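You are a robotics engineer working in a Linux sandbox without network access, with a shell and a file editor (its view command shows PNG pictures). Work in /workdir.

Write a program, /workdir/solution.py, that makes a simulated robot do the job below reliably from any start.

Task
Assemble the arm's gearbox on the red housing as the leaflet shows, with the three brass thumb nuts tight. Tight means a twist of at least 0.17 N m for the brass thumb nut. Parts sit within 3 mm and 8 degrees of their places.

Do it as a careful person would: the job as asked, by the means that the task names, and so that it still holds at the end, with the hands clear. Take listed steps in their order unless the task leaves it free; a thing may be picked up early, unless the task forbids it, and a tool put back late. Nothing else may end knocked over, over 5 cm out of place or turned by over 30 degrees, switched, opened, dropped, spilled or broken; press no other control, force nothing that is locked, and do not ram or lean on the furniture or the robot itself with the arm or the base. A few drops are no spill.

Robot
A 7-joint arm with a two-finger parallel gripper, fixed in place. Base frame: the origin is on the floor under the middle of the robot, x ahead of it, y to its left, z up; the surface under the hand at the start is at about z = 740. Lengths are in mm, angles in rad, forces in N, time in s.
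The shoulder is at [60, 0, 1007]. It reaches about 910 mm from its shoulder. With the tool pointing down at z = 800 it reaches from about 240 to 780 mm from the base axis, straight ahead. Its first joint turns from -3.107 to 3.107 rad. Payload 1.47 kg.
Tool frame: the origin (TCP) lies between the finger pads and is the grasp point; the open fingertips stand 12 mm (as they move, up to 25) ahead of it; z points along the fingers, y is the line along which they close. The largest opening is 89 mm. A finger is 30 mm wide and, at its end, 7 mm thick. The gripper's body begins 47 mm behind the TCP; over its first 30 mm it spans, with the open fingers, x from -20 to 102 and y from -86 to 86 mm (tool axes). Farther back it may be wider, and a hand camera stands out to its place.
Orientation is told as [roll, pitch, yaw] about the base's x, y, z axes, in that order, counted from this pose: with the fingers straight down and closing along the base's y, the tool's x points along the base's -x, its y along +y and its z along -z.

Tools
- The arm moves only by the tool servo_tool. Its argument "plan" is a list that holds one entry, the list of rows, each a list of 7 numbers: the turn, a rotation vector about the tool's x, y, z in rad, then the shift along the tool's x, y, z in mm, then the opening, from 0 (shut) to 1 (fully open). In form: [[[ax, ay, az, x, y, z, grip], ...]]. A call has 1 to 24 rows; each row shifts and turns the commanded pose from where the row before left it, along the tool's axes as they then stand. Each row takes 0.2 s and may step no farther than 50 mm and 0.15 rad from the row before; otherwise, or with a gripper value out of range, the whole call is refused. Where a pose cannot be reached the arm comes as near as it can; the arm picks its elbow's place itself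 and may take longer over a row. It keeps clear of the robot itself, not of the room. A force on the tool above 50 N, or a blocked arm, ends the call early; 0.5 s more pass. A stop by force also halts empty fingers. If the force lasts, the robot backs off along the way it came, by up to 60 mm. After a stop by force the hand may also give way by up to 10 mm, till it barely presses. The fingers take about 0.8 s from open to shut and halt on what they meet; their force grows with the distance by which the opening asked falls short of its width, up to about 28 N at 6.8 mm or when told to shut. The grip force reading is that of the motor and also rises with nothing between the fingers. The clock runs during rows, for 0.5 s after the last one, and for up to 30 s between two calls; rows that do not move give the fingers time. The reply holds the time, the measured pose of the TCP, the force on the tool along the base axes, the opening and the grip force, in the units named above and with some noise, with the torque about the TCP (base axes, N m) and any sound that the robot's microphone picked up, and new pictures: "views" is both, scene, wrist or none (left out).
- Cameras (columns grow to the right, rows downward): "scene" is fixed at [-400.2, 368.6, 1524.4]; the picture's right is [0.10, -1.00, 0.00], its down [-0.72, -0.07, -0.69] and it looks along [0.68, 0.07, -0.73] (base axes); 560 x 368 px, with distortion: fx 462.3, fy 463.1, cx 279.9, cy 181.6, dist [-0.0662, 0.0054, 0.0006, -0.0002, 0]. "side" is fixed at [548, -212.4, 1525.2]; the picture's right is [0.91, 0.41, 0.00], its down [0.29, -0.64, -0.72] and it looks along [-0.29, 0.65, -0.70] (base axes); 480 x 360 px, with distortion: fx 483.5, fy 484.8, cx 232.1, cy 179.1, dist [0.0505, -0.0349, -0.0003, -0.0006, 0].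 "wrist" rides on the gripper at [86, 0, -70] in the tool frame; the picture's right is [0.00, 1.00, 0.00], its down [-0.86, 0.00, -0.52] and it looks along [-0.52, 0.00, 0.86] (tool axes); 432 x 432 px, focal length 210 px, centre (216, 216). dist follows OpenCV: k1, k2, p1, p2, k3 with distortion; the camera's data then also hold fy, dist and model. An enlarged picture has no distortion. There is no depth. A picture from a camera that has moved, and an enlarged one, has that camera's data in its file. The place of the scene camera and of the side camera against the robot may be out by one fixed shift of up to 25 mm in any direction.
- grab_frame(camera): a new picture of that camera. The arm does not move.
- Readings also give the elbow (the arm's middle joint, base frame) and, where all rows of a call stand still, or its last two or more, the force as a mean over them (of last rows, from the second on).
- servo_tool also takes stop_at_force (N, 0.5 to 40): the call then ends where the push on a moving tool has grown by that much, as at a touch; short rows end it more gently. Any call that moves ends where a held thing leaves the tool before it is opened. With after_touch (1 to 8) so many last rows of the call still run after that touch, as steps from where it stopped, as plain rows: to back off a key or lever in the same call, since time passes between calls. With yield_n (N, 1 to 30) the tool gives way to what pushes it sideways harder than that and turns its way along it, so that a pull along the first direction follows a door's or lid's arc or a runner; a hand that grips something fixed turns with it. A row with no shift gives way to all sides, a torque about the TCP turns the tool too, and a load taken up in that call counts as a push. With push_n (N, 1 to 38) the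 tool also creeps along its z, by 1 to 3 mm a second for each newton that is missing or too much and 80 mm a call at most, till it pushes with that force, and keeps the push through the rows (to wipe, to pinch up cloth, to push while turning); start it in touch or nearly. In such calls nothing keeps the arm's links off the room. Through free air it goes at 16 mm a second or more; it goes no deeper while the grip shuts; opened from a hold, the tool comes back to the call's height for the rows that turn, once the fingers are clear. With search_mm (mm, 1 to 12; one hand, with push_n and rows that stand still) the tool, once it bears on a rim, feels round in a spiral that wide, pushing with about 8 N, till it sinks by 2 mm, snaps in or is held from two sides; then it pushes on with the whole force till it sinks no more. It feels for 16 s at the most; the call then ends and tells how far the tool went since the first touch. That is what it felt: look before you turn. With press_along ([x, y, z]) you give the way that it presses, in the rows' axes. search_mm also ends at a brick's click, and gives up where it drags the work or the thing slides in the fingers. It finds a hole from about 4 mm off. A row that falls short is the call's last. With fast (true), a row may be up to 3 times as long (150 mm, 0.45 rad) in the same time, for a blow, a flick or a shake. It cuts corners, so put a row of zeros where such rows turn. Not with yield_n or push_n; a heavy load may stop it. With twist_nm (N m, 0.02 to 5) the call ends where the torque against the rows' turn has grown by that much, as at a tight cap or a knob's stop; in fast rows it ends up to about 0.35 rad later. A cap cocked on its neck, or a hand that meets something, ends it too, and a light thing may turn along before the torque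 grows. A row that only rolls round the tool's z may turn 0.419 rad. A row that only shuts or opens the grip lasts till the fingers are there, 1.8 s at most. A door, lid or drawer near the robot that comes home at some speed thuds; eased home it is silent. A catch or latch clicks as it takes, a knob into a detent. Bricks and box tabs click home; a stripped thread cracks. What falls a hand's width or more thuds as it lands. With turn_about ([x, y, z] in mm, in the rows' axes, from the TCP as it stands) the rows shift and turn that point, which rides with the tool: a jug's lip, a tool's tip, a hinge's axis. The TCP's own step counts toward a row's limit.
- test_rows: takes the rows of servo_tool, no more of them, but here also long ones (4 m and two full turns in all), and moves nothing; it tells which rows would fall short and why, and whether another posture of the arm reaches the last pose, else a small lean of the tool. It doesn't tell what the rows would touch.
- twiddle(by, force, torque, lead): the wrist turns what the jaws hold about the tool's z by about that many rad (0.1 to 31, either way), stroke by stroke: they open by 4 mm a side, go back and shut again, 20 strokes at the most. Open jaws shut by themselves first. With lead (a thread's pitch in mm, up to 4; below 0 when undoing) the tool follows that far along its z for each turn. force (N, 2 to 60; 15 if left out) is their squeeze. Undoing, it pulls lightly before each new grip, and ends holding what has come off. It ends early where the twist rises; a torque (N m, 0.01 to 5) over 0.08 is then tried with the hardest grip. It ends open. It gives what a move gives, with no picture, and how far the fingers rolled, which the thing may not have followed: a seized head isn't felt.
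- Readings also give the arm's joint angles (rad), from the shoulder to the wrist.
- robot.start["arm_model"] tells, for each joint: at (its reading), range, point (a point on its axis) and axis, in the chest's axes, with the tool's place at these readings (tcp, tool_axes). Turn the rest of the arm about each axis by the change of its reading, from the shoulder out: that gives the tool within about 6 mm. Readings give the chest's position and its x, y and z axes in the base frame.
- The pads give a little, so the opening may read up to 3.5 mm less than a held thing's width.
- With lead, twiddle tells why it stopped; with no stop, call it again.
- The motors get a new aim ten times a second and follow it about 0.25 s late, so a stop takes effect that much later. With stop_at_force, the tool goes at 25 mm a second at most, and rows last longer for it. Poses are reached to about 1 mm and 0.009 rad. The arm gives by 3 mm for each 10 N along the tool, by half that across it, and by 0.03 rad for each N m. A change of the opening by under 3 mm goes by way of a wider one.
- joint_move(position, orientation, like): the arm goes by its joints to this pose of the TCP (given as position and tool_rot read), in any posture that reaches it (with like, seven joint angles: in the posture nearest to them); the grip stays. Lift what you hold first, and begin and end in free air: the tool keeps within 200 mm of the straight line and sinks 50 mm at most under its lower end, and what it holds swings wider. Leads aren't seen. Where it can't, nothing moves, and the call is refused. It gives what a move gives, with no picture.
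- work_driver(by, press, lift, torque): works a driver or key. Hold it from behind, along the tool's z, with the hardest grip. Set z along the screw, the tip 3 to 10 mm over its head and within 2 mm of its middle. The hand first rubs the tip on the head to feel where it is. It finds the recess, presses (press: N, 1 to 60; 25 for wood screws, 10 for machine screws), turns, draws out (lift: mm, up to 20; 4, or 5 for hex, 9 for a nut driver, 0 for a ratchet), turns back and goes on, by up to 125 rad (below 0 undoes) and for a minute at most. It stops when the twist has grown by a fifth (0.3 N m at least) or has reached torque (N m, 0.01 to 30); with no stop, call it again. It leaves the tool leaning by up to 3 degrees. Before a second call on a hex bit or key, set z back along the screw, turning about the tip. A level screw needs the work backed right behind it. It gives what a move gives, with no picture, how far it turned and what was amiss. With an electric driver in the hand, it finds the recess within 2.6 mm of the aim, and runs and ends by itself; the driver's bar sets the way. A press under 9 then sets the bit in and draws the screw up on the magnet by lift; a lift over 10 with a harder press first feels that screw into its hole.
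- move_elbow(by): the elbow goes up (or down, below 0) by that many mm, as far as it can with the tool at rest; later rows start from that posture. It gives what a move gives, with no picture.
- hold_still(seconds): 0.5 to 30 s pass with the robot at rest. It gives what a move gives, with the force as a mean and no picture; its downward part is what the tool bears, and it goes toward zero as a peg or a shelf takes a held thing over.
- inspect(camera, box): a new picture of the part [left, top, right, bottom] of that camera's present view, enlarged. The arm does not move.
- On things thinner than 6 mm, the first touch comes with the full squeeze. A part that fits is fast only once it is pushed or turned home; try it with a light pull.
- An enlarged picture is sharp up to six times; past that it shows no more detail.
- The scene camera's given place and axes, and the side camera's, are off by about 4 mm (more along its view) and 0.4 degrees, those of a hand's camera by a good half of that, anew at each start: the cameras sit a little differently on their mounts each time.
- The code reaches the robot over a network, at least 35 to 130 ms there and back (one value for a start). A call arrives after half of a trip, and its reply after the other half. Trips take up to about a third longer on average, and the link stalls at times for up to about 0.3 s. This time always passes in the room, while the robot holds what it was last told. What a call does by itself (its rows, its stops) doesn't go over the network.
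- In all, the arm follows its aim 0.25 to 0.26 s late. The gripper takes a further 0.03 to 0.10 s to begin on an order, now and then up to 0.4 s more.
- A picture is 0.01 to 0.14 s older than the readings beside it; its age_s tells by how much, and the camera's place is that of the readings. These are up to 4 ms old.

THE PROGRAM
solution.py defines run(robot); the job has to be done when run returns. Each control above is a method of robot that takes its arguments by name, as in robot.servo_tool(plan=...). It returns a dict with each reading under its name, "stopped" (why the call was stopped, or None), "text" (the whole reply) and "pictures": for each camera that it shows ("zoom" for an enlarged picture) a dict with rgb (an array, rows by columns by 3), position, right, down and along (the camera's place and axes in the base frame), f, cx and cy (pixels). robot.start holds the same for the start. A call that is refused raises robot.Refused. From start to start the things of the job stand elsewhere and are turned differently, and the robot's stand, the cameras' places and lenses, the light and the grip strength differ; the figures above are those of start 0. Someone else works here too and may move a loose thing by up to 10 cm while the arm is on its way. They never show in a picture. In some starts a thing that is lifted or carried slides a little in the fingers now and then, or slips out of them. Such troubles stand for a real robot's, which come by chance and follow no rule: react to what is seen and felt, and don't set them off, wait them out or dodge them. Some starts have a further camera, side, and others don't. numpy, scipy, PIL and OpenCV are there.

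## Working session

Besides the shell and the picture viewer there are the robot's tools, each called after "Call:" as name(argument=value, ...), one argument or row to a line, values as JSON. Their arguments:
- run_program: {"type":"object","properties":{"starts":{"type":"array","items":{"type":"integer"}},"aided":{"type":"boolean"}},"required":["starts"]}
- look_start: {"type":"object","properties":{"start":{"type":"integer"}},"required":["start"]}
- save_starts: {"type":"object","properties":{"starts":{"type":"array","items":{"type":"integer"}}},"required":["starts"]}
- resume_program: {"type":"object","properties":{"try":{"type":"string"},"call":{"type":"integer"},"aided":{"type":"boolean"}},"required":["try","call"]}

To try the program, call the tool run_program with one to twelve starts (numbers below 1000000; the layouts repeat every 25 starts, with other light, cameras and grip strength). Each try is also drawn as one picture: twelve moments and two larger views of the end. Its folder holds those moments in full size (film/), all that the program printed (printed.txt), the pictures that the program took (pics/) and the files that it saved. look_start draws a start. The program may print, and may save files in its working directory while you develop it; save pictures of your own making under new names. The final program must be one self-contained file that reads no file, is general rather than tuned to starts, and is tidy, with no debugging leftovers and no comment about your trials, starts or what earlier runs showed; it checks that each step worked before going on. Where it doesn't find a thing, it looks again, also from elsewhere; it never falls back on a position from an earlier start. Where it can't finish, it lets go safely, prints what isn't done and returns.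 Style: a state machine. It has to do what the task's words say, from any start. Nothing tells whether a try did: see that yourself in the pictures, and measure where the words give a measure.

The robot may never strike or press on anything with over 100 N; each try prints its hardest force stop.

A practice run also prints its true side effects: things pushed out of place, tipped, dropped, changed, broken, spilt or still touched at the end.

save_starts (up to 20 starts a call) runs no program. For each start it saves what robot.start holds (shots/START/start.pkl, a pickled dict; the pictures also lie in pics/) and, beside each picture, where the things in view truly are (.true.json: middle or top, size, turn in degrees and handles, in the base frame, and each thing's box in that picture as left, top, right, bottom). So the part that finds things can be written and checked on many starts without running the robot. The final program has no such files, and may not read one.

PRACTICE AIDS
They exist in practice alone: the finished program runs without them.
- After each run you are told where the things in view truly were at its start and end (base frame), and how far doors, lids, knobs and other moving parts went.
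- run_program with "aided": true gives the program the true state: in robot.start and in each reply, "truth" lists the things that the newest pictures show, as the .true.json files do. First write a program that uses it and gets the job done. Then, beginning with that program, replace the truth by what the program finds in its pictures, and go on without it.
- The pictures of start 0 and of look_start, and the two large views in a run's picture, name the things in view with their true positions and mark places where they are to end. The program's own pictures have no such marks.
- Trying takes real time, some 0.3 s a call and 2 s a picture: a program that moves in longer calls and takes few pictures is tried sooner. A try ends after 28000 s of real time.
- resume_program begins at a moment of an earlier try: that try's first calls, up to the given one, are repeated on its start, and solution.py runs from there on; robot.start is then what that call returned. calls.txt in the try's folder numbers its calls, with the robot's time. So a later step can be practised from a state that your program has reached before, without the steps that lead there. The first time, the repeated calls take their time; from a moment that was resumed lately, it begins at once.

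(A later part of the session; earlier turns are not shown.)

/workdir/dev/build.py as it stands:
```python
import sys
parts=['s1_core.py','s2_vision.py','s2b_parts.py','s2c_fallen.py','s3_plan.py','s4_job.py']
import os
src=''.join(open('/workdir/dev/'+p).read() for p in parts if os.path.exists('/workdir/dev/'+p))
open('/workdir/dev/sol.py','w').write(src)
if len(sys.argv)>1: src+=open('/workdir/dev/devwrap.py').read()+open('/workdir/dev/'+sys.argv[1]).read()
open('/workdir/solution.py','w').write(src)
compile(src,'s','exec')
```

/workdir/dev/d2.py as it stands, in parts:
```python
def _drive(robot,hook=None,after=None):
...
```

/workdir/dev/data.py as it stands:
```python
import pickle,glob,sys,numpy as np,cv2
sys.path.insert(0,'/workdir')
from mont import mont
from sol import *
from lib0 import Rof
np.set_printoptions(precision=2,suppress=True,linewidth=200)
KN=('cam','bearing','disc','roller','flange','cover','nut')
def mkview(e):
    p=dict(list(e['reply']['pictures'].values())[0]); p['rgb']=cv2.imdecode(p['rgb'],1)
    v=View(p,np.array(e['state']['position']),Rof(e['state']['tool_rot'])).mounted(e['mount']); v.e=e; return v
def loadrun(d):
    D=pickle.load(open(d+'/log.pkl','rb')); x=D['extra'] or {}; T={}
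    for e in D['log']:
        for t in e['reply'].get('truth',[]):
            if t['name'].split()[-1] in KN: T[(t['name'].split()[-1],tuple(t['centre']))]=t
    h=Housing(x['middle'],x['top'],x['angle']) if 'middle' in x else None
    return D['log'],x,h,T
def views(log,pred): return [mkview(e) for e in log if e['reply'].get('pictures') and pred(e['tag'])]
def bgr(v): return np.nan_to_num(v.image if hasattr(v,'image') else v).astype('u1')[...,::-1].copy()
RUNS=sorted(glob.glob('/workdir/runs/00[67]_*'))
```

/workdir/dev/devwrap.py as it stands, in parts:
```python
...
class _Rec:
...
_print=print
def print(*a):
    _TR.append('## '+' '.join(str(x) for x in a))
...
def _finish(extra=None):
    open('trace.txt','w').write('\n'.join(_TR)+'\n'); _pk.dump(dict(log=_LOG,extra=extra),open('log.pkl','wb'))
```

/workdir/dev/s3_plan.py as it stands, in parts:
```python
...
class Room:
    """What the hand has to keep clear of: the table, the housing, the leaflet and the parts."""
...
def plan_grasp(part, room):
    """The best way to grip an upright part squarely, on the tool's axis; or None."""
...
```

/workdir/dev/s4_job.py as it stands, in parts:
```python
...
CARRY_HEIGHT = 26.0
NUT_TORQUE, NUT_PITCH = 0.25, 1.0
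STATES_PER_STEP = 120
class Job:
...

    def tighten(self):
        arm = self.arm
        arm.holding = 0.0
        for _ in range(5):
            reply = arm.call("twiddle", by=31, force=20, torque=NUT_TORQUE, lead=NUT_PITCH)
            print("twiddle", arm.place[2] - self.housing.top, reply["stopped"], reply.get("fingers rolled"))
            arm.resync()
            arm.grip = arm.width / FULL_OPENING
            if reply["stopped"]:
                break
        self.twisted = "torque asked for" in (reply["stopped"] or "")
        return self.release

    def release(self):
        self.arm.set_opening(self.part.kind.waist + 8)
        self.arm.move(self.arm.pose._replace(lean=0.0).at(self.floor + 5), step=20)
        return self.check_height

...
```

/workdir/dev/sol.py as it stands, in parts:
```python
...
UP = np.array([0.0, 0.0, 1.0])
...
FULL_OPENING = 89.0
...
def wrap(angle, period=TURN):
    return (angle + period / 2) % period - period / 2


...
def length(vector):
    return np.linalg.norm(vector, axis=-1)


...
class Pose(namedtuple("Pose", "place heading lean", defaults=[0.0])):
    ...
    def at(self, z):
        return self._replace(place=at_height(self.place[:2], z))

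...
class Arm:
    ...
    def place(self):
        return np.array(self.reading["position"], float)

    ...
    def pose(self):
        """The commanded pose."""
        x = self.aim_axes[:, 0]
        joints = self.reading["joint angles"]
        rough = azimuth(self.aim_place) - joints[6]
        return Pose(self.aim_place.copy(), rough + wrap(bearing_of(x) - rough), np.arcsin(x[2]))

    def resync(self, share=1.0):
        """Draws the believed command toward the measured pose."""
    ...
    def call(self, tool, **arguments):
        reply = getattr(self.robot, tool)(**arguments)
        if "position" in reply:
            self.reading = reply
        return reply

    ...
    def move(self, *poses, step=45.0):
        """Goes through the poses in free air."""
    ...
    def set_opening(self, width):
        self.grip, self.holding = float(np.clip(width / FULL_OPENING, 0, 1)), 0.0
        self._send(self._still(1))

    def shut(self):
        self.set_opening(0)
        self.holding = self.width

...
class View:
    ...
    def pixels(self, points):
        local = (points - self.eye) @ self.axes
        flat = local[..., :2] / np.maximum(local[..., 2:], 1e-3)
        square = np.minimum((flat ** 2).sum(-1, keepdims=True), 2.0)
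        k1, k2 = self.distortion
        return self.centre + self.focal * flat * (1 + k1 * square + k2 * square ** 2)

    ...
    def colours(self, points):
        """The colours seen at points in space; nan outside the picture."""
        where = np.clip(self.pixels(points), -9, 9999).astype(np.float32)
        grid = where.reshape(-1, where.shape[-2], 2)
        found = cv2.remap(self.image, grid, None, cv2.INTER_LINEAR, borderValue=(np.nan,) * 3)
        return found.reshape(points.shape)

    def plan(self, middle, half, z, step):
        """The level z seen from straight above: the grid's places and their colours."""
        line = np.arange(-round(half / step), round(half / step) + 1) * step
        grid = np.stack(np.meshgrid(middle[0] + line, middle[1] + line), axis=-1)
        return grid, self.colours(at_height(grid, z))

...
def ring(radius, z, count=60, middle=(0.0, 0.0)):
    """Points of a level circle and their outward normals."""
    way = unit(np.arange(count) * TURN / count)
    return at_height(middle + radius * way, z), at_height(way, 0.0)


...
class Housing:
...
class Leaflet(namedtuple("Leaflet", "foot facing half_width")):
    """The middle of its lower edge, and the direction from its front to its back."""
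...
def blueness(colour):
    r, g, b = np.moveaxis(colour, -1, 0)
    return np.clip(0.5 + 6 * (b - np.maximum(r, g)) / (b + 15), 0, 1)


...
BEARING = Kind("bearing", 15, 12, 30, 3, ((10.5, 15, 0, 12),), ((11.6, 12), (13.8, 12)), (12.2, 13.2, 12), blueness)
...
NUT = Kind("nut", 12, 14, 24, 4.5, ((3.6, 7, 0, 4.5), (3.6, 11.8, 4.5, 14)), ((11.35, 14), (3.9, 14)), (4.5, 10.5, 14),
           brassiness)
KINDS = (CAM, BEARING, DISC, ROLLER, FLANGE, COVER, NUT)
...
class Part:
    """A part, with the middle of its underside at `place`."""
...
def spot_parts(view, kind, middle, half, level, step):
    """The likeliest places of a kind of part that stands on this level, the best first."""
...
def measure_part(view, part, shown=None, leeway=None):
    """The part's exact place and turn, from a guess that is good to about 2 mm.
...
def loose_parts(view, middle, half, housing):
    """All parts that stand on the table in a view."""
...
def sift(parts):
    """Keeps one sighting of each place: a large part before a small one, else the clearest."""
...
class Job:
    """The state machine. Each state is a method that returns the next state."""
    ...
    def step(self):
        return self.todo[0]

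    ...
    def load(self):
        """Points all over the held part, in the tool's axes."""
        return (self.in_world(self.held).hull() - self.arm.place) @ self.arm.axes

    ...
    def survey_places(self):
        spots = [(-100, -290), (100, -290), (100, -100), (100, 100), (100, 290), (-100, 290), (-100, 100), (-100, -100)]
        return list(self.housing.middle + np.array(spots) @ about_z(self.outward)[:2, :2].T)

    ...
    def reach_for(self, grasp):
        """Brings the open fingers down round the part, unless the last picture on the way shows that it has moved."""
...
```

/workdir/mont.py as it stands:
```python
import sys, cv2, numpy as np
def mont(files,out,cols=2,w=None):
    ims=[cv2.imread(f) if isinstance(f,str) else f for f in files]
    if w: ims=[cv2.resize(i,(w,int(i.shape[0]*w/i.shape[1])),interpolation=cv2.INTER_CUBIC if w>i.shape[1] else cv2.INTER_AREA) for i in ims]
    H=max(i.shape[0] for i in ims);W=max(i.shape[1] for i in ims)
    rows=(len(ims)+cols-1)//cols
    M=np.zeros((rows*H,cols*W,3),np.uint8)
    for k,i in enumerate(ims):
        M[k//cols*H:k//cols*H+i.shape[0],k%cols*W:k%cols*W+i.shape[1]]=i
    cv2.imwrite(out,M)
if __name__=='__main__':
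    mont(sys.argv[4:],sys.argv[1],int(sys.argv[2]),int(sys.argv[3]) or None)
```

```bash
cd /workdir/dev
grep -n "twidd" ../runs/012_start51/trace.txt | cut -c1-420 | head -12; awk '/==== park/{f=1} f' ../runs/012_start51/trace.txt | grep servo | sed -n 4,16p | cut -c1-200
```

```text
529:309 609.1 twidd  {'by': 31, 'force': 20, 'torque': 0.25, 'lead': 1.0} p[639.1, 0.3, 857.6] r[-0.004, 0.005, -0.18] F[-0.3, 0.0, 0.8] T[0.04, 0.02, 0.02] w35.8/0.1 j3=-0.651 j7=3.07 mean force: [-0.19, -0.21, -0.41] | fingers rolled: 19.024 | strokes: 7
530:## twiddle 60.133727518779324 None 19.024
531:310 678.2 twidd  {'by': 31, 'force': 20, 'torque': 0.25, 'lead': 1.0} p[639.4, -0.2, 854.7] r[0.012, -0.002, -0.188] F[0.2, 0.0, 0.5] T[0.01, -0.01, -0.02] w34.6/0.1 j3=-0.656 j7=3.056 mean force: [0.23, -0.04, -0.2] | fingers rolled: 18.85 | strokes: 7
532:## twiddle 57.23372751877935 None 18.85
533:311 697.7 twidd  {'by': 31, 'force': 20, 'torque': 0.25, 'lead': 1.0} p[639.2, -0.1, 855.0] r[-0.007, -0.006, 2.812] F[0.0, -0.4, -0.1] T[0.0, -0.01, -0.03] w34.6/0.1 j3=-0.122 j7=0.278 mean force: [-0.01, 0.23, 0.18] | fingers rolled: 0.017 | strokes: 2 | stopped: the twist at the wrist rose to the torque asked for
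534:## twiddle 57.5337275187793 the twist at the wrist rose to the torque asked for 0.017
565:327 779.4 twidd  {'by': 31, 'force': 20, 'torque': 0.25, 'lead': 1.0} p[548.0, 53.5, 858.6] r[-0.005, -0.005, 0.452] F[-0.3, -0.4, -0.4] T[-0.02, -0.01, -0.01] w35.5/0.0 j3=-0.243 j7=2.754 mean force: [-0.1, 0.07, -0.07] | fingers rolled: 18.5 | strokes: 7
566:## twiddle 61.133727518779324 None 18.5
567:328 847.5 twidd  {'by': 31, 'force': 20, 'torque': 0.25, 'lead': 1.0} p[547.5, 53.4, 856.8] r[-0.018, 0.004, 0.445] F[0.4, 0.3, 0.2] T[-0.04, 0.01, 0.0] w34.4/0.0 j3=-0.232 j7=2.782 mean force: [-0.03, 0.08, 0.04] | fingers rolled: 18.85 | strokes: 7
568:## twiddle 59.333727518779256 None 18.85
569:329 869.8 twidd  {'by': 31, 'force': 20, 'torque': 0.25, 'lead': 1.0} p[547.7, 53.4, 856.2] r[0.014, -0.004, -2.871] F[0.4, 0.1, -0.6] T[0.01, -0.02, 0.0] w34.4/0.1 j3=0.068 j7=-0.129 mean force: [0.03, -0.03, -0.07] | fingers rolled: 0.96 | strokes: 2 | stopped: the twist at the wrist rose to the torque asked for
570:## twiddle 58.73372751877935 the twist at the wrist rose to the torque asked for 0.96
355 1053.2 servo 2  p[637.8, -1.3, 884.9] r[-0.002, 0.0, -3.138] F[-0.4, 0.9, -0.2] T[0.06, 0.02, 0.02] w39.5/0.1 j3=-0.002 j7=-0.01 
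356 1055.8 servo 10 {'stop_at_force': 8} p[637.3, -0.8, 854.9] r[-0.002, 0.0, -3.138] F[-0.3, 0.2, -0.1] T[-0.05, -0.03, 0.01] w39.5/0.0 j3=-0.002 j7=-0.009 
357 1056.9 servo 1  p[636.9, 0.3, 854.6] r[0.002, 0.002, -3.136] F[-0.8, 2.0, -0.6] T[-0.1, -0.03, 0.06] w24.0/27.8 j3=-0.002 j7=-0.005 mean force: [-0.21, 1.44, -0.18]
359 1059.8 servo 4  p[636.8, 0.3, 854.6] r[-0.002, 0.0, 3.133] F[-0.9, 3.2, 0.1] T[0.17, 0.07, 0.09] w24.0/28.5 j3=-0.003 j7=0.007 mean force: [-0.94, 2.49, 0.07]
360 1061.2 servo 4  p[636.8, 0.3, 854.6] r[-0.004, 0.0, 3.128] F[-0.3, 2.8, -0.2] T[-0.05, 0.0, 0.15] w24.0/27.8 j3=-0.003 j7=0.009 mean force: [-0.77, 2.66, -0.05]
361 1062.5 servo 4  p[636.7, 0.3, 854.5] r[-0.002, 0.006, 3.115] F[-0.6, 2.6, -0.3] T[0.0, 0.0, 0.12] w24.0/27.9 j3=-0.007 j7=0.023 mean force: [-0.35, 3.08, -0.18]
362 1063.9 servo 4  p[636.6, 0.3, 854.5] r[-0.005, 0.003, 3.098] F[1.4, 3.6, 0.1] T[-0.05, -0.07, 0.11] w24.0/27.7 j3=-0.009 j7=0.037 mean force: [2.07, 3.92, -0.25]
363 1065.2 servo 4  p[636.6, 0.4, 854.5] r[-0.004, 0.001, 3.089] F[-0.1, 4.6, -0.2] T[0.17, 0.02, 0.02] w24.0/27.5 j3=-0.01 j7=0.045 mean force: [0.21, 4.51, -0.15]
364 1066.6 servo 4  p[636.5, 0.4, 854.5] r[-0.005, 0.002, 3.077] F[0.5, 3.9, 0.9] T[0.14, 0.04, 0.08] w23.8/27.8 j3=-0.012 j7=0.056 mean force: [0.12, 4.36, 0.0]
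365 1068.0 servo 4  p[636.4, 0.3, 854.5] r[0.0, 0.0, 3.063] F[0.7, 4.5, -0.1] T[-0.02, -0.02, 0.11] w23.8/28.0 j3=-0.016 j7=0.073 mean force: [0.03, 5.05, -0.25]
366 1069.3 servo 4  p[636.4, 0.3, 854.4] r[-0.004, 0.0, 3.054] F[-0.4, 5.0, 0.6] T[0.0, -0.02, 0.04] w23.8/27.5 j3=-0.016 j7=0.077 mean force: [-0.16, 4.84, -0.29]
367 1071.1 servo 1  p[636.4, 0.2, 854.4] r[-0.004, 0.0, 3.053] F[0.2, 0.0, 0.0] T[0.02, 0.04, 0.02] w33.6/0.0 j3=-0.016 j7=0.079 mean force: [-0.01, 0.27, 0.06]
368 1072.5 servo 4  p[637.3, -2.1, 887.2] r[0.003, 0.002, 3.048] F[0.0, 0.0, 0.3] T[-0.01, 0.03, 0.03] w33.6/0.0 j3=-0.021 j7=0.087 
```

```bash
cd /workdir/dev && for s in 51 52 54; do grep -B3 -A3 "it has slid" ../runs/012_start$s/trace.txt | grep '^##' | cut -c1-150; done; grep -h "## held" ../runs/012_start*/trace.txt | awk '{print $(NF-1)}' | sort -n | head -12 | tr '\n' ' '
```

```text
## held [-1.3 -0.1 -0. ] -0.0 0.13 16.1
## roller: it has slid in the fingers
## held [ 2.44 -0.25 -0.  ] 2.2 0.64 43.9
## cover: it has slid in the fingers
## held [-1.2  -0.24  0.  ] -0.1 0.3 15.9
## roller: it has slid in the fingers
0.13 0.16 0.3 0.49 0.52 0.53 0.64 0.67 0.67 0.69 0.7 0.72 
```

```bash
cd /workdir/dev && grep -n -A3 "==== park" ../runs/012_start51/trace.txt | cut -c1-120; tail -n +350 ../runs/012_start51/calls.txt | head -8 | cut -c1-150; python3 - <<'E'
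import pickle
D=pickle.load(open('/workdir/runs/012_start51/log.pkl','rb'))
x=D['extra']; print({k:v for k,v in x.items() if k not in('loose',)})
E
grep -h -o "stopped: .*" ../runs/012_start5*/trace.txt | sed 's/[0-9.]\+/N/g' | sort | uniq -c | sort -rn | head; grep -h "## twiddle" ../runs/012_start5*/trace.txt | grep torque | awk '{print $NF}' | tr '\n' ' '
```

```text
616:==== park nut
617-352 1049.3 servo 6  p[546.2, -51.5, 982.4] r[0.005, 0.0, 2.754] F[0.2, -0.2, 0.3] T[-0.01, 0.01, 0.02] w31.4/0.0 j3=
618-353 1050.3 servo 1  p[546.2, -51.7, 982.2] r[0.005, 0.0, 2.754] F[0.0, -0.1, -0.4] T[0.02, 0.01, 0.02] w39.5/0.1 j3=
619-354 1052.3 servo 7  p[641.8, 1.9, 884.8] r[-0.002, -0.002, 3.138] F[0.3, 0.0, -0.4] T[0.02, 0.03, 0.0] w39.5/0.0 j3=
350 1047.5 s servo_tool
351 1047.5 s inspect
352 1049.3 s servo_tool
353 1050.3 s servo_tool
354 1052.3 s servo_tool
355 1053.2 s servo_tool
356 1055.8 s servo_tool
357 1056.9 s servo_tool
{'middle': array([5.78023087e+02, 1.94283090e-01]), 'top': np.float64(797.4662724812207), 'angle': np.float64(4.71099709802148), 'mount': array([ 8.49180996e-01,  2.29396628e+00,  4.09155261e-01, -2.47287688e-03,
        2.00580825e-04,  4.57997981e-04]), 'outward': np.float64(-0.01166185147914084), 'flat': np.float64(4.698391448817048), 'leaflet': (array([791.65868756, -32.2992566 , 739.46627248]), np.float64(-0.029115143999084138), 210.0), 'fitted': [('cam', array([577.40184484,  -3.45078562, 797.46627248]), np.float64(4.685768047649545)), ('bearing', array([577.40184484,  -3.45078562, 797.46627248]), np.float64(5.262499144685403)), ('disc', array([578.24877131,  -3.88271276, 797.46627248]), np.float64(5.258245234211529)), ('roller', array([577.95906031, -45.80567235, 797.46627248]), 0.0), ('roller', array([613.94738032, -28.536278  , 797.46627248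]), 0.0), ('roller', array([622.88397465,  10.36781485, 797.46627248]), 0.0), ('roller', array([598.03940549,  41.61103078, 797.46627248]), 0.0), ('roller', array([558.12214016,  41.66659095, 797.46627248]), 0.0), ('roller', array([533.19069361,  10.49265742, 797.46627248]), 0.0), ('roller', array([542.01895361, -28.43616203, 797.46627248]), 0.0), ('flange', array([577.55692435,   0.82467309, 799.46627248]), np.float64(5.22436613529967)), ('cover', array([5.77619088e+02, 8.67507689e-03, 8.20466272e+02]), np.float64(6.272714659835788)), ('nut', array([6.39023028e+02, 1.09378293e-01, 8.25466272e+02]), 0.0), ('nut', array([547.59664613,  53.06423395, 825.46627248]), 0.0), ('nut', array([547.44958671, -52.59076297, 825.46627248]), 0.0)]}
     20 stopped: the twist at the wrist rose to the torque asked for
3.7 0.785 0.96 0.017 0.96 0.367 0.785 0.035 3.63 3.019 0.96 4.328 0.785 0.384 1.833 0.96 0.96 0.785 0.367 0.035 
```

```bash
cd /workdir/dev && cat > mkstate.py <<'E'
# mkstate.py RUN : prints a dev function that restores a Job from a run's log
import pickle,sys,numpy as np
x=pickle.load(open('/workdir/runs/%s/log.pkl'%sys.argv[1],'rb'))['extra']
L=lambda a: np.round(np.array(a,float),5).tolist()
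print(f"""
def _restore(job,nfit=None):
    K={{k.name:k for k in KINDS}}
    job.housing=Housing(np.array({L(x['middle'])}),{L(x['top'])},{L(x['angle'])}); job.mount=np.array({L(x['mount'])}); job.outward={L(x['outward'])}; job.flat={L(x['flat'])}
    job.leaflet=Leaflet(np.array({L(x['leaflet'][0])}),{L(x['leaflet'][1])},{L(x['leaflet'][2])})
    job.fitted=[Part(K[n],np.array(p),t) for n,p,t in {[(n,L(p),L(t)) for n,p,t in x['fitted']]}][:nfit]
    job.loose=[Part(K[n],np.array(p),t,0.8) for n,p,t in {[(n,L(p),L(t)) for n,p,t in x['loose']]}]
    job.todo=job.todo[len(job.fitted):]
""")
E
python3 mkstate.py 012_start51 > d4.py; cat >> d4.py <<'E'
def run(robot):
    rec=_Rec(robot); job=Job(rec); _JOB.append(job); _restore(job); arm=job.arm
    def yaw(k):
        rec.grab_frame(camera='wrist'); t=min(rec.truth,key=lambda t:length(np.array(t['centre'][:2])-job.fitted[-3+k].place[:2]))
        return t['yaw'],t['centre'][2]
    try:
      for k,seq in ((0,[(1,.12),(1,.17),(1,.22),(1,.3),(1,.45)]),(1,[(-1,.1),(-1,.15),(-1,.2),(-1,.3)]),(2,[(1,None),(1,None),(1,None)])):
        job.part=Part(NUT,job.fitted[-3+k].place); g=plan_grasp(job.part,Room(job.housing,job.leaflet,job.fitted[:-3]))
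        job.reach_for(g); _print(k,'before',yaw(k))
        for sign,tq in seq:
            if tq is None:
                r=arm.call('twiddle',by=3,force=20,torque=0.25,lead=1); _print('  tw',r['stopped'],r['fingers rolled'],yaw(k)); continue
            arm.resync(); arm.shut(); r0=arm.reading['tool_rot'][2]
            r=arm.call('servo_tool',plan=[[[0,0,sign*0.03,0,0,0,0.0]]*12],twist_nm=tq)
            _print(' ',sign,tq,'rolled',round(np.degrees(wrap(r['tool_rot'][2]-r0)),1),r['torque'][2],(r['stopped'] or '')[:50],yaw(k))
            arm.resync(); arm.set_opening(34)
        arm.resync(); arm.set_opening(34); arm.move(arm.pose._replace(lean=0.0).at(job.floor+5))
    finally: _finish()
E
python3 build.py d4.py
```

```text
(no output)
```

Call:
resume_program(
  try="012_start51",
  call=352,
  aided=true,
)

```text
start 51: the program ran to its end; ended at 785 s after 60 calls; force stops 0; side effects: none; picture: runs/013_start51/film.png
truly, at the start (base frame, mm): brass cam middle [527.0, 94.0, 746.0], turned -106.0 degrees; ball bearing middle [503.0, 168.0, 746.0], turned -97.0 degrees; lobed disc middle [534.0, -128.0, 749.0], turned 85.0 degrees; roller middle [480.0, 216.0, 750.0], turned 68.0 degrees; roller middle [685.0, 28.0, 750.0], turned 34.0 degrees; roller middle [402.0, -41.0, 750.0], turned 155.0 degrees; roller middle [652.0, 66.0, 750.0], turned 161.0 degrees; roller middle [630.0, 255.0, 750.0], turned 97.0 degrees; roller middle [510.0, 55.0, 750.0], turned -101.0 degrees; roller middle [710.0, 90.0, 750.0], turned -151.0 degrees; output flange middle [434.0, -233.0, 764.0], turned 166.0 degrees; spoked cover middle [683.0, -171.0, 748.0], turned -176.0 degrees; brass thumb nut middle [496.0, -10.0, 747.0], turned 11.0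 degrees; brass thumb nut middle [571.0, 275.0, 747.0], turned 18.0 degrees; brass thumb nut middle [604.0, 209.0, 747.0], turned 76.0 degrees; folded club t-shirt middle [438.0, 513.0, 771.0], turned -89.0 degrees
truly, at the end (base frame, mm): brass cam middle [578.0, -3.0, 804.0], turned -91.0 degrees; ball bearing middle [578.0, -2.0, 804.0], turned -78.0 degrees; lobed disc middle [579.0, -2.0, 807.0], turned 90.0 degrees; roller middle [480.0, 216.0, 750.0], turned 68.0 degrees; roller middle [578.0, -46.0, 808.0], turned -50.0 degrees; roller middle [564.0, 25.0, 814.0], turned -23.0 degrees; roller middle [614.0, -29.0, 808.0], turned 107.0 degrees; roller middle [630.0, 255.0, 750.0], turned 97.0 degrees; roller middle [598.0, 42.0, 808.0], turned -62.0 degrees; roller middle [712.0, 86.0, 750.0], turned -150.0 degrees; output flange middle [433.0, -236.0, 764.0], turned 165.0 degrees; spoked cover middle [685.0, -171.0, 748.0], turned -176.0 degrees; brass thumb nut middle [496.0, -10.0, 747.0], turned 11.0 degrees; brass thumb nut middle [571.0, 275.0, 747.0], turned 18.0 degrees; brass thumb nut middle [604.0, 209.0, 747.0], turned 76.0 degrees; leaflet middle [885.0, -32.0, 873.0], turned -91.0 degrees
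truly, parts that move: teal mailer left inner wall turns from 90 (shut) to 0 (open) degrees: -0 at the start, -0 to -0 on the way, -0 at the end
0 before (107.0, 808.0)
  1 0.12 rolled -1.3 -0.12 stopped in row 2: the torque grew by the amount as (107.0, 808.0)
  1 0.17 rolled -18.8 -0.12 stopped in row 12: the torque grew by the amount a (107.0, 808.0)
  1 0.22 rolled -20.2 0.13  (107.0, 808.0)
  1 0.3 rolled -20.3 0.11  (107.0, 808.0)
  1 0.45 rolled -20.6 0.13  (107.0, 808.0)
1 before (-23.0, 814.0)
  -1 0.1 rolled 0.9 0.17 stopped in row 2: the torque grew by the amount as (-23.0, 814.0)
  -1 0.15 rolled 10.0 0.15 stopped in row 7: the torque grew by the amount as (-23.0, 814.0)
  -1 0.2 rolled 3.7 0.04 stopped in row 3: the torque grew by the amount as (-23.0, 814.0)
  -1 0.3 rolled 20.4 -0.04  (-23.0, 814.0)
2 before (-50.0, 808.0)
  tw None 3.002 (-50.0, 808.0)
  tw None 3.002 (-50.0, 808.0)
  tw None 3.002 (-50.0, 808.0)
```

```bash
cd /workdir/dev; sed -n '1,/^def _torque_test/p' d2.py | head -n -1 > dbase.py; cp dbase.py d4.py; cat >> d4.py <<'E'
def _hook(job,rec,state):
    if len(job.todo)==15: job.todo=job.todo[-4:]
def _after(job,rec):
    arm=job.arm
    def yaw(k):
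        rec.grab_frame(camera='wrist'); t=min((t for t in rec.truth if 'nut' in t['name']),key=lambda t:length(np.array(t['centre'][:2])-job.fitted[-3+k].place[:2]))
        return t['yaw'],t['centre'][2]
    for k,seq in ((0,[(1,.17),(1,.22),(1,.3),(1,.45),(1,.8)]),(1,[(-1,.12),(-1,.17),(-1,.22),(-1,.3),(-1,.5)]),(2,[(1,None),(1,None),(1,None)])):
        job.part=Part(NUT,job.fitted[-3+k].place); g=plan_grasp(job.part,Room(job.housing,job.leaflet,job.fitted[:-3]))
        job.reach_for(g); _print(k,'before',yaw(k))
        for sign,tq in seq:
            if tq is None:
                r=arm.call('twiddle',by=3,force=20,torque=0.25,lead=1); _print('  tw',(r['stopped'] or '')[:40],r['fingers rolled'],yaw(k)); continue
            arm.resync(); arm.shut(); r0=arm.reading['tool_rot'][2]
            r=arm.call('servo_tool',plan=[[[0,0,sign*0.03,0,0,0,0.0]]*12],twist_nm=tq)
            _print(' ',sign,tq,'rolled',round(np.degrees(wrap(r['tool_rot'][2]-r0)),1),r['torque'][2],r['finger_force'],(r['stopped'] or '')[:18],yaw(k))
            arm.resync(); arm.set_opening(34)
        arm.resync(); arm.set_opening(34); arm.move(arm.pose._replace(lean=0.0).at(job.floor+5))
def run(robot): _drive(robot,_hook,_after)
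E
python3 build.py d4.py
```

```text
(no output)
```

Call:
run_program(
  starts=[51,56],
  aided=true,
)

```text
start 51: the program ran to its end; ended at 825 s after 220 calls; force stops 0; side effects: none; picture: runs/014_start51/film.png
truly, at the start (base frame, mm): brass cam middle [527.0, 94.0, 746.0], turned -106.0 degrees; ball bearing middle [503.0, 168.0, 746.0], turned -97.0 degrees; lobed disc middle [534.0, -128.0, 749.0], turned 85.0 degrees; roller middle [480.0, 216.0, 750.0], turned 68.0 degrees; roller middle [685.0, 28.0, 750.0], turned 34.0 degrees; roller middle [402.0, -41.0, 750.0], turned 155.0 degrees; roller middle [652.0, 66.0, 750.0], turned 161.0 degrees; roller middle [630.0, 255.0, 750.0], turned 97.0 degrees; roller middle [510.0, 55.0, 750.0], turned -101.0 degrees; roller middle [710.0, 90.0, 750.0], turned -151.0 degrees; output flange middle [434.0, -233.0, 764.0], turned 166.0 degrees; spoked cover middle [683.0, -171.0, 748.0], turned -176.0 degrees; brass thumb nut middle [496.0, -10.0, 747.0], turned 11.0 degrees; brass thumb nut middle [571.0, 275.0, 747.0], turned 18.0 degrees; brass thumb nut middle [604.0, 209.0, 747.0], turned 76.0 degrees; folded club t-shirt middle [438.0, 513.0, 771.0], turned -89.0 degrees
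truly, at the end (base frame, mm): brass cam middle [527.0, 94.0, 746.0], turned -106.0 degrees; ball bearing middle [503.0, 168.0, 746.0], turned -97.0 degrees; lobed disc middle [534.0, -128.0, 749.0], turned 85.0 degrees; roller middle [480.0, 216.0, 750.0], turned 68.0 degrees; roller middle [685.0, 28.0, 750.0], turned 34.0 degrees; roller middle [402.0, -41.0, 750.0], turned 155.0 degrees; roller middle [652.0, 66.0, 750.0], turned 161.0 degrees; roller middle [630.0, 255.0, 750.0], turned 97.0 degrees; roller middle [510.0, 55.0, 750.0], turned -101.0 degrees; roller middle [710.0, 90.0, 750.0], turned -151.0 degrees; output flange middle [434.0, -233.0, 764.0], turned 166.0 degrees; spoked cover middle [575.0, -6.0, 829.0], turned 150.0 degrees; brass thumb nut middle [639.0, 0.0, 833.0], turned -101.0 degrees; brass thumb nut middle [548.0, -53.0, 833.0], turned -49.0 degrees; brass thumb nut middle [547.0, 53.0, 833.0], turned 81.0 degrees; leaflet middle [885.0, -32.0, 873.0], turned -91.0 degrees
truly, parts that move: teal mailer left inner wall turns from 90 (shut) to 0 (open) degrees: -0 at the start, -0 to -0 on the way, -0 at the end
locate cover: it is not where it was
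ex  [ 627.75 -201.59  748.71] [0. 0. 1.] 1.32
0 before (-92.0, 833.0)
  1 0.17 rolled -20.6 -0.08 28.2  (-92.0, 833.0)
  1 0.22 rolled -3.9 -0.13 28.2 stopped in row 4:  (-92.0, 833.0)
  1 0.3 rolled -2.2 -0.08 27.9 stopped in row 3:  (-93.0, 833.0)
  1 0.45 rolled -20.0 0.24 27.7  (-101.0, 833.0)
  1 0.8 rolled -20.4 0.07 27.9  (-101.0, 833.0)
1 before (39.0, 833.0)
  -1 0.12 rolled 9.2 0.18 27.5 stopped in row 7:  (39.0, 833.0)
  -1 0.17 rolled 1.2 0.13 27.4 stopped in row 2:  (39.0, 833.0)
  -1 0.22 rolled 1.4 0.27 28.0 stopped in row 3:  (40.0, 833.0)
  -1 0.3 rolled 20.2 -0.05 27.9  (60.0, 833.0)
  -1 0.5 rolled 21.0 -0.01 27.4  (80.0, 833.0)
2 before (-42.0, 833.0)
  tw the twist at the wrist rose to the torqu 0.192 (-47.0, 833.0)
  tw the twist at the wrist rose to the torqu 0.017 (-49.0, 833.0)
  tw the twist at the wrist rose to the torqu 0.017 (-49.0, 833.0)

start 56: the program ran to its end; ended at 781 s after 204 calls; force stops 0; side effects: none; picture: runs/014_start56/film.png
truly, at the start (base frame, mm): brass cam middle [520.0, 522.0, 746.0], turned -114.0 degrees; ball bearing middle [472.0, 350.0, 746.0], turned 104.0 degrees; lobed disc middle [499.0, 66.0, 749.0], turned -26.0 degrees; roller middle [366.0, 281.0, 750.0], turned 119.0 degrees; roller middle [324.0, 323.0, 750.0], turned 114.0 degrees; roller middle [563.0, 258.0, 750.0], turned 105.0 degrees; roller middle [331.0, 364.0, 750.0], turned 180.0 degrees; roller middle [381.0, 195.0, 750.0], turned 34.0 degrees; roller middle [393.0, 238.0, 750.0], turned 16.0 degrees; roller middle [396.0, 504.0, 750.0], turned 95.0 degrees; output flange middle [320.0, -74.0, 764.0], turned -16.0 degrees; spoked cover middle [555.0, -126.0, 748.0], turned 78.0 degrees; brass thumb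 nut middle [389.0, 451.0, 747.0], turned 38.0 degrees; brass thumb nut middle [306.0, 513.0, 747.0], turned -87.0 degrees; brass thumb nut middle [573.0, 390.0, 747.0], turned -141.0 degrees; folded club t-shirt middle [338.0, 713.0, 771.0], turned -89.0 degrees
truly, at the end (base frame, mm): brass cam middle [520.0, 522.0, 746.0], turned -114.0 degrees; ball bearing middle [472.0, 350.0, 746.0], turned 104.0 degrees; lobed disc middle [499.0, 66.0, 749.0], turned -26.0 degrees; roller middle [366.0, 281.0, 750.0], turned 119.0 degrees; roller middle [324.0, 323.0, 750.0], turned 114.0 degrees; roller middle [563.0, 258.0, 750.0], turned 105.0 degrees; roller middle [331.0, 364.0, 750.0], turned 180.0 degrees; roller middle [381.0, 195.0, 750.0], turned 34.0 degrees; roller middle [393.0, 238.0, 750.0], turned 16.0 degrees; roller middle [396.0, 504.0, 750.0], turned 95.0 degrees; output flange middle [320.0, -74.0, 764.0], turned -16.0 degrees; spoked cover middle [475.0, 193.0, 829.0], turned 150.0 degrees; brass thumb nut middle [447.0, 253.0, 833.0], turned 28.0 degrees; brass thumb nut middle [447.0, 147.0, 833.0], turned -168.0 degrees; brass thumb nut middle [539.0, 200.0, 833.0], turned 148.0 degrees; leaflet middle [761.0, 251.0, 873.0], turned -90.0 degrees
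truly, parts that move: teal mailer left inner wall turns from 90 (shut) to 0 (open) degrees: -0 at the start, -0 to -0 on the way, -0 at the end; teal mailer left lid wing turns from 90 (shut) to 0 (open) degrees: 0 at the start, 0 to 0 on the way, 0 at the end
locate nut: it is not where it was
ex  [524.44 322.69 746.61] [-0.01  0.01  1.  ] 1.8
0 before (155.0, 833.0)
  1 0.17 rolled -21.0 -0.07 27.5  (155.0, 833.0)
  1 0.22 rolled -5.0 -0.12 27.6 stopped in row 5:  (155.0, 833.0)
  1 0.3 rolled -4.2 -0.01 28.2 stopped in row 4:  (152.0, 833.0)
  1 0.45 rolled -20.0 0.18 27.6  (148.0, 833.0)
  1 0.8 rolled -20.7 -0.03 27.3  (148.0, 833.0)
1 before (-14.0, 833.0)
  -1 0.12 rolled 0.8 0.09 27.6 stopped in row 2:  (-14.0, 833.0)
  -1 0.17 rolled 19.6 0.15 27.8 stopped in row 12: (-14.0, 833.0)
  -1 0.22 rolled 1.3 0.21 27.9 stopped in row 3:  (-13.0, 833.0)
  -1 0.3 rolled 20.6 -0.01 28.5  (7.0, 833.0)
  -1 0.5 rolled 20.7 0.0 28.0  (28.0, 833.0)
2 before (-160.0, 833.0)
  tw the twist at the wrist rose to the torqu 0.384 (-164.0, 833.0)
  tw the twist at the wrist rose to the torqu 0.035 (-167.0, 833.0)
  tw the twist at the wrist rose to the torqu 0.035 (-168.0, 833.0)
```

```bash
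cd /workdir/dev && cp dbase.py d4.py; cat >> d4.py <<'E'
def _hook(job,rec,state):
    if len(job.todo)==15: job.todo=job.todo[-4:]
    if state==job.tighten:
        arm=job.arm; arm.holding=0; k=job.step.number; out=[]
        def yaw():
            rec.grab_frame(camera='wrist'); t=min((t for t in rec.truth if 'nut' in t['name']),key=lambda t:length(np.array(t['centre'][:2])-job.part.place[:2]))
            return t['yaw']
        seq=[(0.06,0.06,.1,.13,.17,.21,.25,.3,.35,.5),(.25,.25,.25,.3,.3,.3,.4),(.3,.3,.3,.3,.35,.35,.5)][k]
        for _ in range(5):
            r=arm.call('twiddle',by=31,force=20,torque=seq[0],lead=1)
            if r['stopped']: break
        y0=yaw(); out.append((seq[0],r['stopped'][:60]))
        for tq in seq[1:]:
            r=arm.call('twiddle',by=3,force=20,torque=tq,lead=1); st=r['stopped'] or ''
            out.append((tq,int(wrap(y0-yaw(),360)),round(r['fingers rolled'],2),'ok' if 'asked for' in st else st[:70]))
        _print(k,out); arm.resync(); arm.grip=arm.width/FULL_OPENING; job.twisted=True
        return job.release
def run(robot): _drive(robot,_hook)
E
python3 build.py d4.py; python3 - <<'E'
import pickle
D=pickle.load(open('/workdir/runs/014_start51/log.pkl','rb'))
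print([t for t in D['log'][-5]['reply'].get('truth',[]) if 'nut' in t['name']][:1])
E
```

```text
[{'name': 'brass thumb nut', 'centre': [639.0, 0.0, 833.0], 'size': [24.0, 24.0, 14.0], 'yaw': -101.0, 'tilt': 0, 'foot_top_z': [826.0, 840.0]}]
```

Call:
run_program(
  starts=[76,81],
  aided=true,
)

```text
start 76: the program ran to its end; ended at 1018 s after 171 calls; force stops 0; side effects: none; picture: runs/015_start76/film.png
truly, at the start (base frame, mm): brass cam middle [527.0, 94.0, 746.0], turned -106.0 degrees; ball bearing middle [503.0, 168.0, 746.0], turned -97.0 degrees; lobed disc middle [534.0, -128.0, 749.0], turned 85.0 degrees; roller middle [480.0, 216.0, 750.0], turned 68.0 degrees; roller middle [685.0, 28.0, 750.0], turned 34.0 degrees; roller middle [402.0, -41.0, 750.0], turned 154.0 degrees; roller middle [652.0, 66.0, 750.0], turned 161.0 degrees; roller middle [630.0, 255.0, 750.0], turned 97.0 degrees; roller middle [510.0, 55.0, 750.0], turned -101.0 degrees; roller middle [710.0, 90.0, 750.0], turned -151.0 degrees; output flange middle [434.0, -233.0, 764.0], turned 166.0 degrees; spoked cover middle [683.0, -171.0, 748.0], turned -176.0 degrees; brass thumb nut middle [496.0, -10.0, 747.0], turned 11.0 degrees; brass thumb nut middle [571.0, 275.0, 747.0], turned 18.0 degrees; brass thumb nut middle [604.0, 209.0, 747.0], turned 76.0 degrees; teal mailer left inner wall middle [489.0, -386.0, 741.0], turned to -0.0 degrees (shut 90.0, open 0.0)
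truly, at the end (base frame, mm): brass cam middle [527.0, 94.0, 746.0], turned -106.0 degrees; ball bearing middle [503.0, 168.0, 746.0], turned -97.0 degrees; lobed disc middle [534.0, -128.0, 749.0], turned 85.0 degrees; roller middle [480.0, 216.0, 750.0], turned 68.0 degrees; roller middle [685.0, 28.0, 750.0], turned 34.0 degrees; roller middle [402.0, -41.0, 750.0], turned 154.0 degrees; roller middle [652.0, 66.0, 750.0], turned 161.0 degrees; roller middle [630.0, 255.0, 750.0], turned 97.0 degrees; roller middle [510.0, 55.0, 750.0], turned -101.0 degrees; roller middle [710.0, 90.0, 750.0], turned -151.0 degrees; output flange middle [434.0, -233.0, 764.0], turned 166.0 degrees; spoked cover middle [574.0, -7.0, 829.0], turned 149.0 degrees; brass thumb nut middle [639.0, 0.0, 833.0], turned -91.0 degrees; brass thumb nut middle [548.0, -53.0, 833.0], turned -110.0 degrees; brass thumb nut middle [548.0, 53.0, 833.0], turned 29.0 degrees; leaflet middle [885.0, -33.0, 873.0], turned -91.0 degrees
truly, parts that move: teal mailer left inner wall turns from 90 (shut) to 0 (open) degrees: -0 at the start, -0 to -0 on the way, -0 at the end
0 [(0.06, 'the twist at the wrist rose to the torque asked for'), (0.06, 2, 0.19, 'ok'), (0.1, 10, 0.04, 'ok'), (0.13, 16, 0.02, 'ok'), (0.17, 22, 0.02, 'ok'), (0.21, 26, 0.04, 'ok'), (0.25, 31, 0.02, 'ok'), (0.3, 34, 0.02, 'ok'), (0.35, 35, 1.52, 'ok'), (0.5, 36, 3.0, '')]
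1 [(0.25, 'the twist at the wrist rose to the torque asked for'), (0.25, 4, 0.04, 'ok'), (0.25, 5, 0.02, 'ok'), (0.3, 6, 2.81, 'ok'), (0.3, 8, 3.0, ''), (0.3, 8, 0.77, 'ok'), (0.4, 9, 3.0, '')]
2 [(0.3, 'the twist at the wrist rose to the torque asked for'), (0.3, 0, 0.02, 'ok'), (0.3, 0, 0.02, 'ok'), (0.3, 2, 2.3, 'ok'), (0.35, 3, 1.62, 'ok'), (0.35, 4, 3.0, ''), (0.5, 12, 2.29, 'ok')]

start 81: the program ran to its end; ended at 943 s after 158 calls; force stops 0; side effects: none; picture: runs/015_start81/film.png
truly, at the start (base frame, mm): brass cam middle [520.0, 522.0, 746.0], turned -114.0 degrees; ball bearing middle [472.0, 350.0, 746.0], turned 104.0 degrees; lobed disc middle [499.0, 66.0, 749.0], turned -26.0 degrees; roller middle [366.0, 281.0, 750.0], turned 119.0 degrees; roller middle [324.0, 323.0, 750.0], turned 114.0 degrees; roller middle [563.0, 258.0, 750.0], turned 105.0 degrees; roller middle [331.0, 364.0, 750.0], turned 180.0 degrees; roller middle [381.0, 195.0, 750.0], turned 34.0 degrees; roller middle [393.0, 238.0, 750.0], turned 16.0 degrees; roller middle [396.0, 504.0, 750.0], turned 95.0 degrees; output flange middle [320.0, -74.0, 764.0], turned -16.0 degrees; spoked cover middle [555.0, -126.0, 748.0], turned 78.0 degrees; brass thumb nut middle [389.0, 451.0, 747.0], turned 38.0 degrees; brass thumb nut middle [306.0, 513.0, 747.0], turned -87.0 degrees; brass thumb nut middle [573.0, 390.0, 747.0], turned -141.0 degrees
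truly, at the end (base frame, mm): brass cam middle [520.0, 522.0, 746.0], turned -114.0 degrees; ball bearing middle [472.0, 350.0, 746.0], turned 104.0 degrees; lobed disc middle [499.0, 66.0, 749.0], turned -26.0 degrees; roller middle [366.0, 281.0, 750.0], turned 119.0 degrees; roller middle [324.0, 323.0, 750.0], turned 114.0 degrees; roller middle [563.0, 258.0, 750.0], turned 105.0 degrees; roller middle [331.0, 364.0, 750.0], turned 180.0 degrees; roller middle [381.0, 195.0, 750.0], turned 34.0 degrees; roller middle [393.0, 238.0, 750.0], turned 16.0 degrees; roller middle [396.0, 504.0, 750.0], turned 95.0 degrees; output flange middle [320.0, -74.0, 764.0], turned -16.0 degrees; spoked cover middle [475.0, 193.0, 829.0], turned 150.0 degrees; brass thumb nut middle [447.0, 253.0, 833.0], turned -25.0 degrees; brass thumb nut middle [447.0, 147.0, 833.0], turned -175.0 degrees; brass thumb nut middle [539.0, 200.0, 833.0], turned 170.0 degrees; leaflet middle [761.0, 251.0, 873.0], turned -90.0 degrees
truly, parts that move: teal mailer left inner wall turns from 90 (shut) to 0 (open) degrees: -0 at the start, -0 to -0 on the way, -0 at the end; teal mailer left lid wing turns from 90 (shut) to 0 (open) degrees: 0 at the start, 0 to 0 on the way, 0 at the end
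0 [(0.06, 'the twist at the wrist rose to the torque asked for'), (0.06, 4, 0.04, 'ok'), (0.1, 10, 0.04, 'ok'), (0.13, 11, 0.26, 'ok'), (0.17, 18, 0.04, 'ok'), (0.21, 25, 0.02, 'ok'), (0.25, 30, 0.04, 'ok'), (0.3, 35, 0.02, 'ok'), (0.35, 35, 0.02, 'ok'), (0.5, 37, 3.0, '')]
1 [(0.25, 'the twist at the wrist rose to the torque asked for'), (0.25, 3, 0.04, 'ok'), (0.25, 6, 0.04, 'ok'), (0.3, 7, 0.02, 'ok'), (0.3, 7, 0.02, 'ok'), (0.3, 9, 2.79, 'ok'), (0.4, 10, 3.0, '')]
2 [(0.3, 'the twist at the wrist rose to the torque asked for'), (0.3, 0, 0.02, 'ok'), (0.3, 1, 2.81, 'ok'), (0.3, 2, 0.04, 'ok'), (0.35, 4, 3.0, ''), (0.35, 4, 0.77, 'ok'), (0.5, 5, 3.0, '')]
```

```bash
cd /workdir/dev
python3 - <<'E'
s=open('s4_job.py').read()
a=s.index("    def tighten(self):"); b=s.index("    def release(self):")
s=s[:a]+'''    def tighten(self):
        """Runs the nut down till the twist rises, then gives it a few firm strokes."""
        arm = self.arm

        def twist(by, torque):
            reply = arm.call("twiddle", by=by, force=20, torque=torque, lead=NUT_PITCH)
            print("twiddle", torque, arm.place[2] - self.housing.top, reply["stopped"], reply.get("fingers rolled"))
            return "torque asked for" in (reply["stopped"] or "")

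        arm.holding = 0.0
        self.twisted = any(twist(31, 0.2) for _ in range(5)) and sum(twist(3, torque) for torque in NUT_TORQUES) > 0
        arm.resync()
        arm.grip = arm.width / FULL_OPENING
        return self.release

'''+s[b:]
s=s.replace("NUT_TORQUE, NUT_PITCH = 0.25, 1.0","NUT_PITCH, NUT_TORQUES = 1.0, (0.25, 0.3, 0.3, 0.23)")
open('s4_job.py','w').write(s)
E
python3 build.py; for f in ../runs/01[0-2]_*/trace.txt; do grep -o "w[0-9.]*/[0-9.]*" $f | cut -d/ -f2 | sort -n | tail -20 | head -1; done | tr '\n' ' '
cat > v12.py <<'E'
from data import *
log,x,h,T=loadrun('/workdir/runs/012_start53')
p=np.array([194,344,h.table]); ims=[]
for v in views(log,lambda t:t.startswith(('survey','search'))):
    px=v.pixels(p+12*UP)
    if (px>10).all() and (px<v.image.shape[0]-10).all():
        s=spot_parts(v,BEARING,p[:2],10,h.table,0.9); m=measure_part(v,Part(BEARING,p))
        g,c=v.plan(p[:2],25,h.table+12,0.25)
        ringc=v.colours(ring(12.7,h.table+12,30,m.place[:2])[0][None])[0]
        print(v.e['tag'],v.image.shape,[round(q.quality,2) for q in s],round(m.quality,2),m.place,np.nanmean(ringc,axis=0),np.nanmean(blueness(ringc)).round(2),v.eye.round())
        ims.append(bgr(c))
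cv2.imwrite('/workdir/tmp.png',np.hstack(ims[:6]))
E
python3 v12.py
```

```text
22.1 28.1 27.8 23.1 28.1 22.2 28.1 28.3 28.2 28.1 28.1 21.0 28.2 28.2 20.2 0.2 28.1 23.2 28.2 28.2 survey  (432, 432, 3) [] 0.58 [194.04 344.09 739.74] [118.63 121.02 131.06] 0.86 [ 195.  482. 1030.]
survey  (432, 432, 3) [0.36] 0.81 [195.46 343.66 739.74] [158.26 157.52 159.99] 0.54 [ 337.  339. 1030.]
search bearing (432, 432, 3) [0.3] 0.73 [193.99 344.13 739.74] [ 99.98 101.27 109.37] 0.86 [ 255.  401. 1030.]
search bearing (432, 432, 3) [0.36] 0.85 [195.49 343.9  739.74] [160.54 160.32 163.82] 0.59 [ 337.  339. 1030.]
search bearing (432, 432, 3) [0.21] 0.57 [194.1  344.08 739.74] [117.67 118.68 127.08] 0.82 [ 196.  480. 1030.]
```

View /workdir/tmp.png

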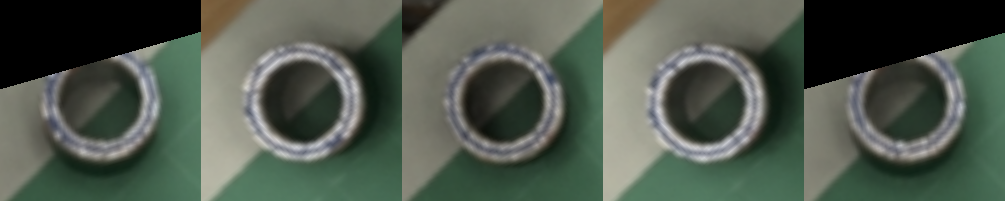

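```bash
cd /workdir/dev && nproc && cat > ev.py <<'E'
from data import *
import sol,re
from multiprocessing import Pool
TR={}
for d in RUNS:
    TR[int(d.split('start')[1])%25]=[(k,np.array(c)) for (k,c),t in loadrun(d)[3].items()]
def one(d):
    log,x,h,_=loadrun(d); T=TR[int(d.split('start')[1])%25]
    job=Job.__new__(Job); job.housing=h; job.outward=x['outward']
    V=views(log,lambda t:t.split(' ')[0]=='survey')[:8]
    if len(V)<8: return d,None
    allp=[p for v,pl in zip(V,job.survey_places()) for p in loose_parts(v,pl,170,h)]; S=sift(allp); out=[]
    for k,c in T:
        q=[p.quality for p in S if p.kind.name==k and length(p.place[:2]-c[:2])<(14 if k=='cover' else 4)]
        out.append((k,max(q,default=0),sum(p.kind.name==k and length(p.place[:2]-c[:2])<(14 if k=='cover' else 4) for p in allp)))
    false=[(p.kind.name,round(p.quality,2),p.place[:2].round().tolist()) for p in S if not any(p.kind.name==k and length(p.place[:2]-c[:2])<(14 if k=='cover' else 4) for k,c in T)]
    return d,(out,false)
if __name__=='__main__':
    D=sorted(d for d in glob.glob('/workdir/runs/0*_start*') if int(d.split('/')[-1][:3])>=9 and '013_' not in d and int(d.split('start')[1])%25 in TR)
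    R=[(d,r) for d,r in Pool(4).map(one,D) if r]
    print(len(R),'runs')
    for k in KN: print(k,np.sort([q for d,(o,f) in R for n,q,_ in o if n==k])[:8].round(2),'med',np.median([q for d,(o,f) in R for n,q,_ in o if n==k]).round(2))
    for d,(o,f) in R:
        if f: print(d[-11:],f)
E
time python3 ev.py
```

```text
2
28 runs
cam [0.8  0.82 0.82 0.83 0.83 0.84 0.84 0.84] med 0.88
bearing [0.   0.42 0.43 0.46 0.5  0.5  0.52 0.53] med 0.59
disc [0.8  0.81 0.82 0.85 0.86 0.86 0.86 0.86] med 0.88
roller [0.56 0.56 0.63 0.64 0.7  0.71 0.72 0.72] med 0.89
flange [0.72 0.77 0.77 0.78 0.79 0.79 0.82 0.84] med 0.88
cover [0.47 0.48 0.53 0.53 0.54 0.54 0.54 0.54] med 0.56
nut [0.62 0.66 0.73 0.75 0.75 0.76 0.76 0.78] med 0.89
011_start35 [('roller', 0.51, [698.0, 77.0])]
012_start52 [('roller', 0.45, [452.0, 632.0])]
real	4m28.709s
user	7m47.188s
sys	0m56.118s
```

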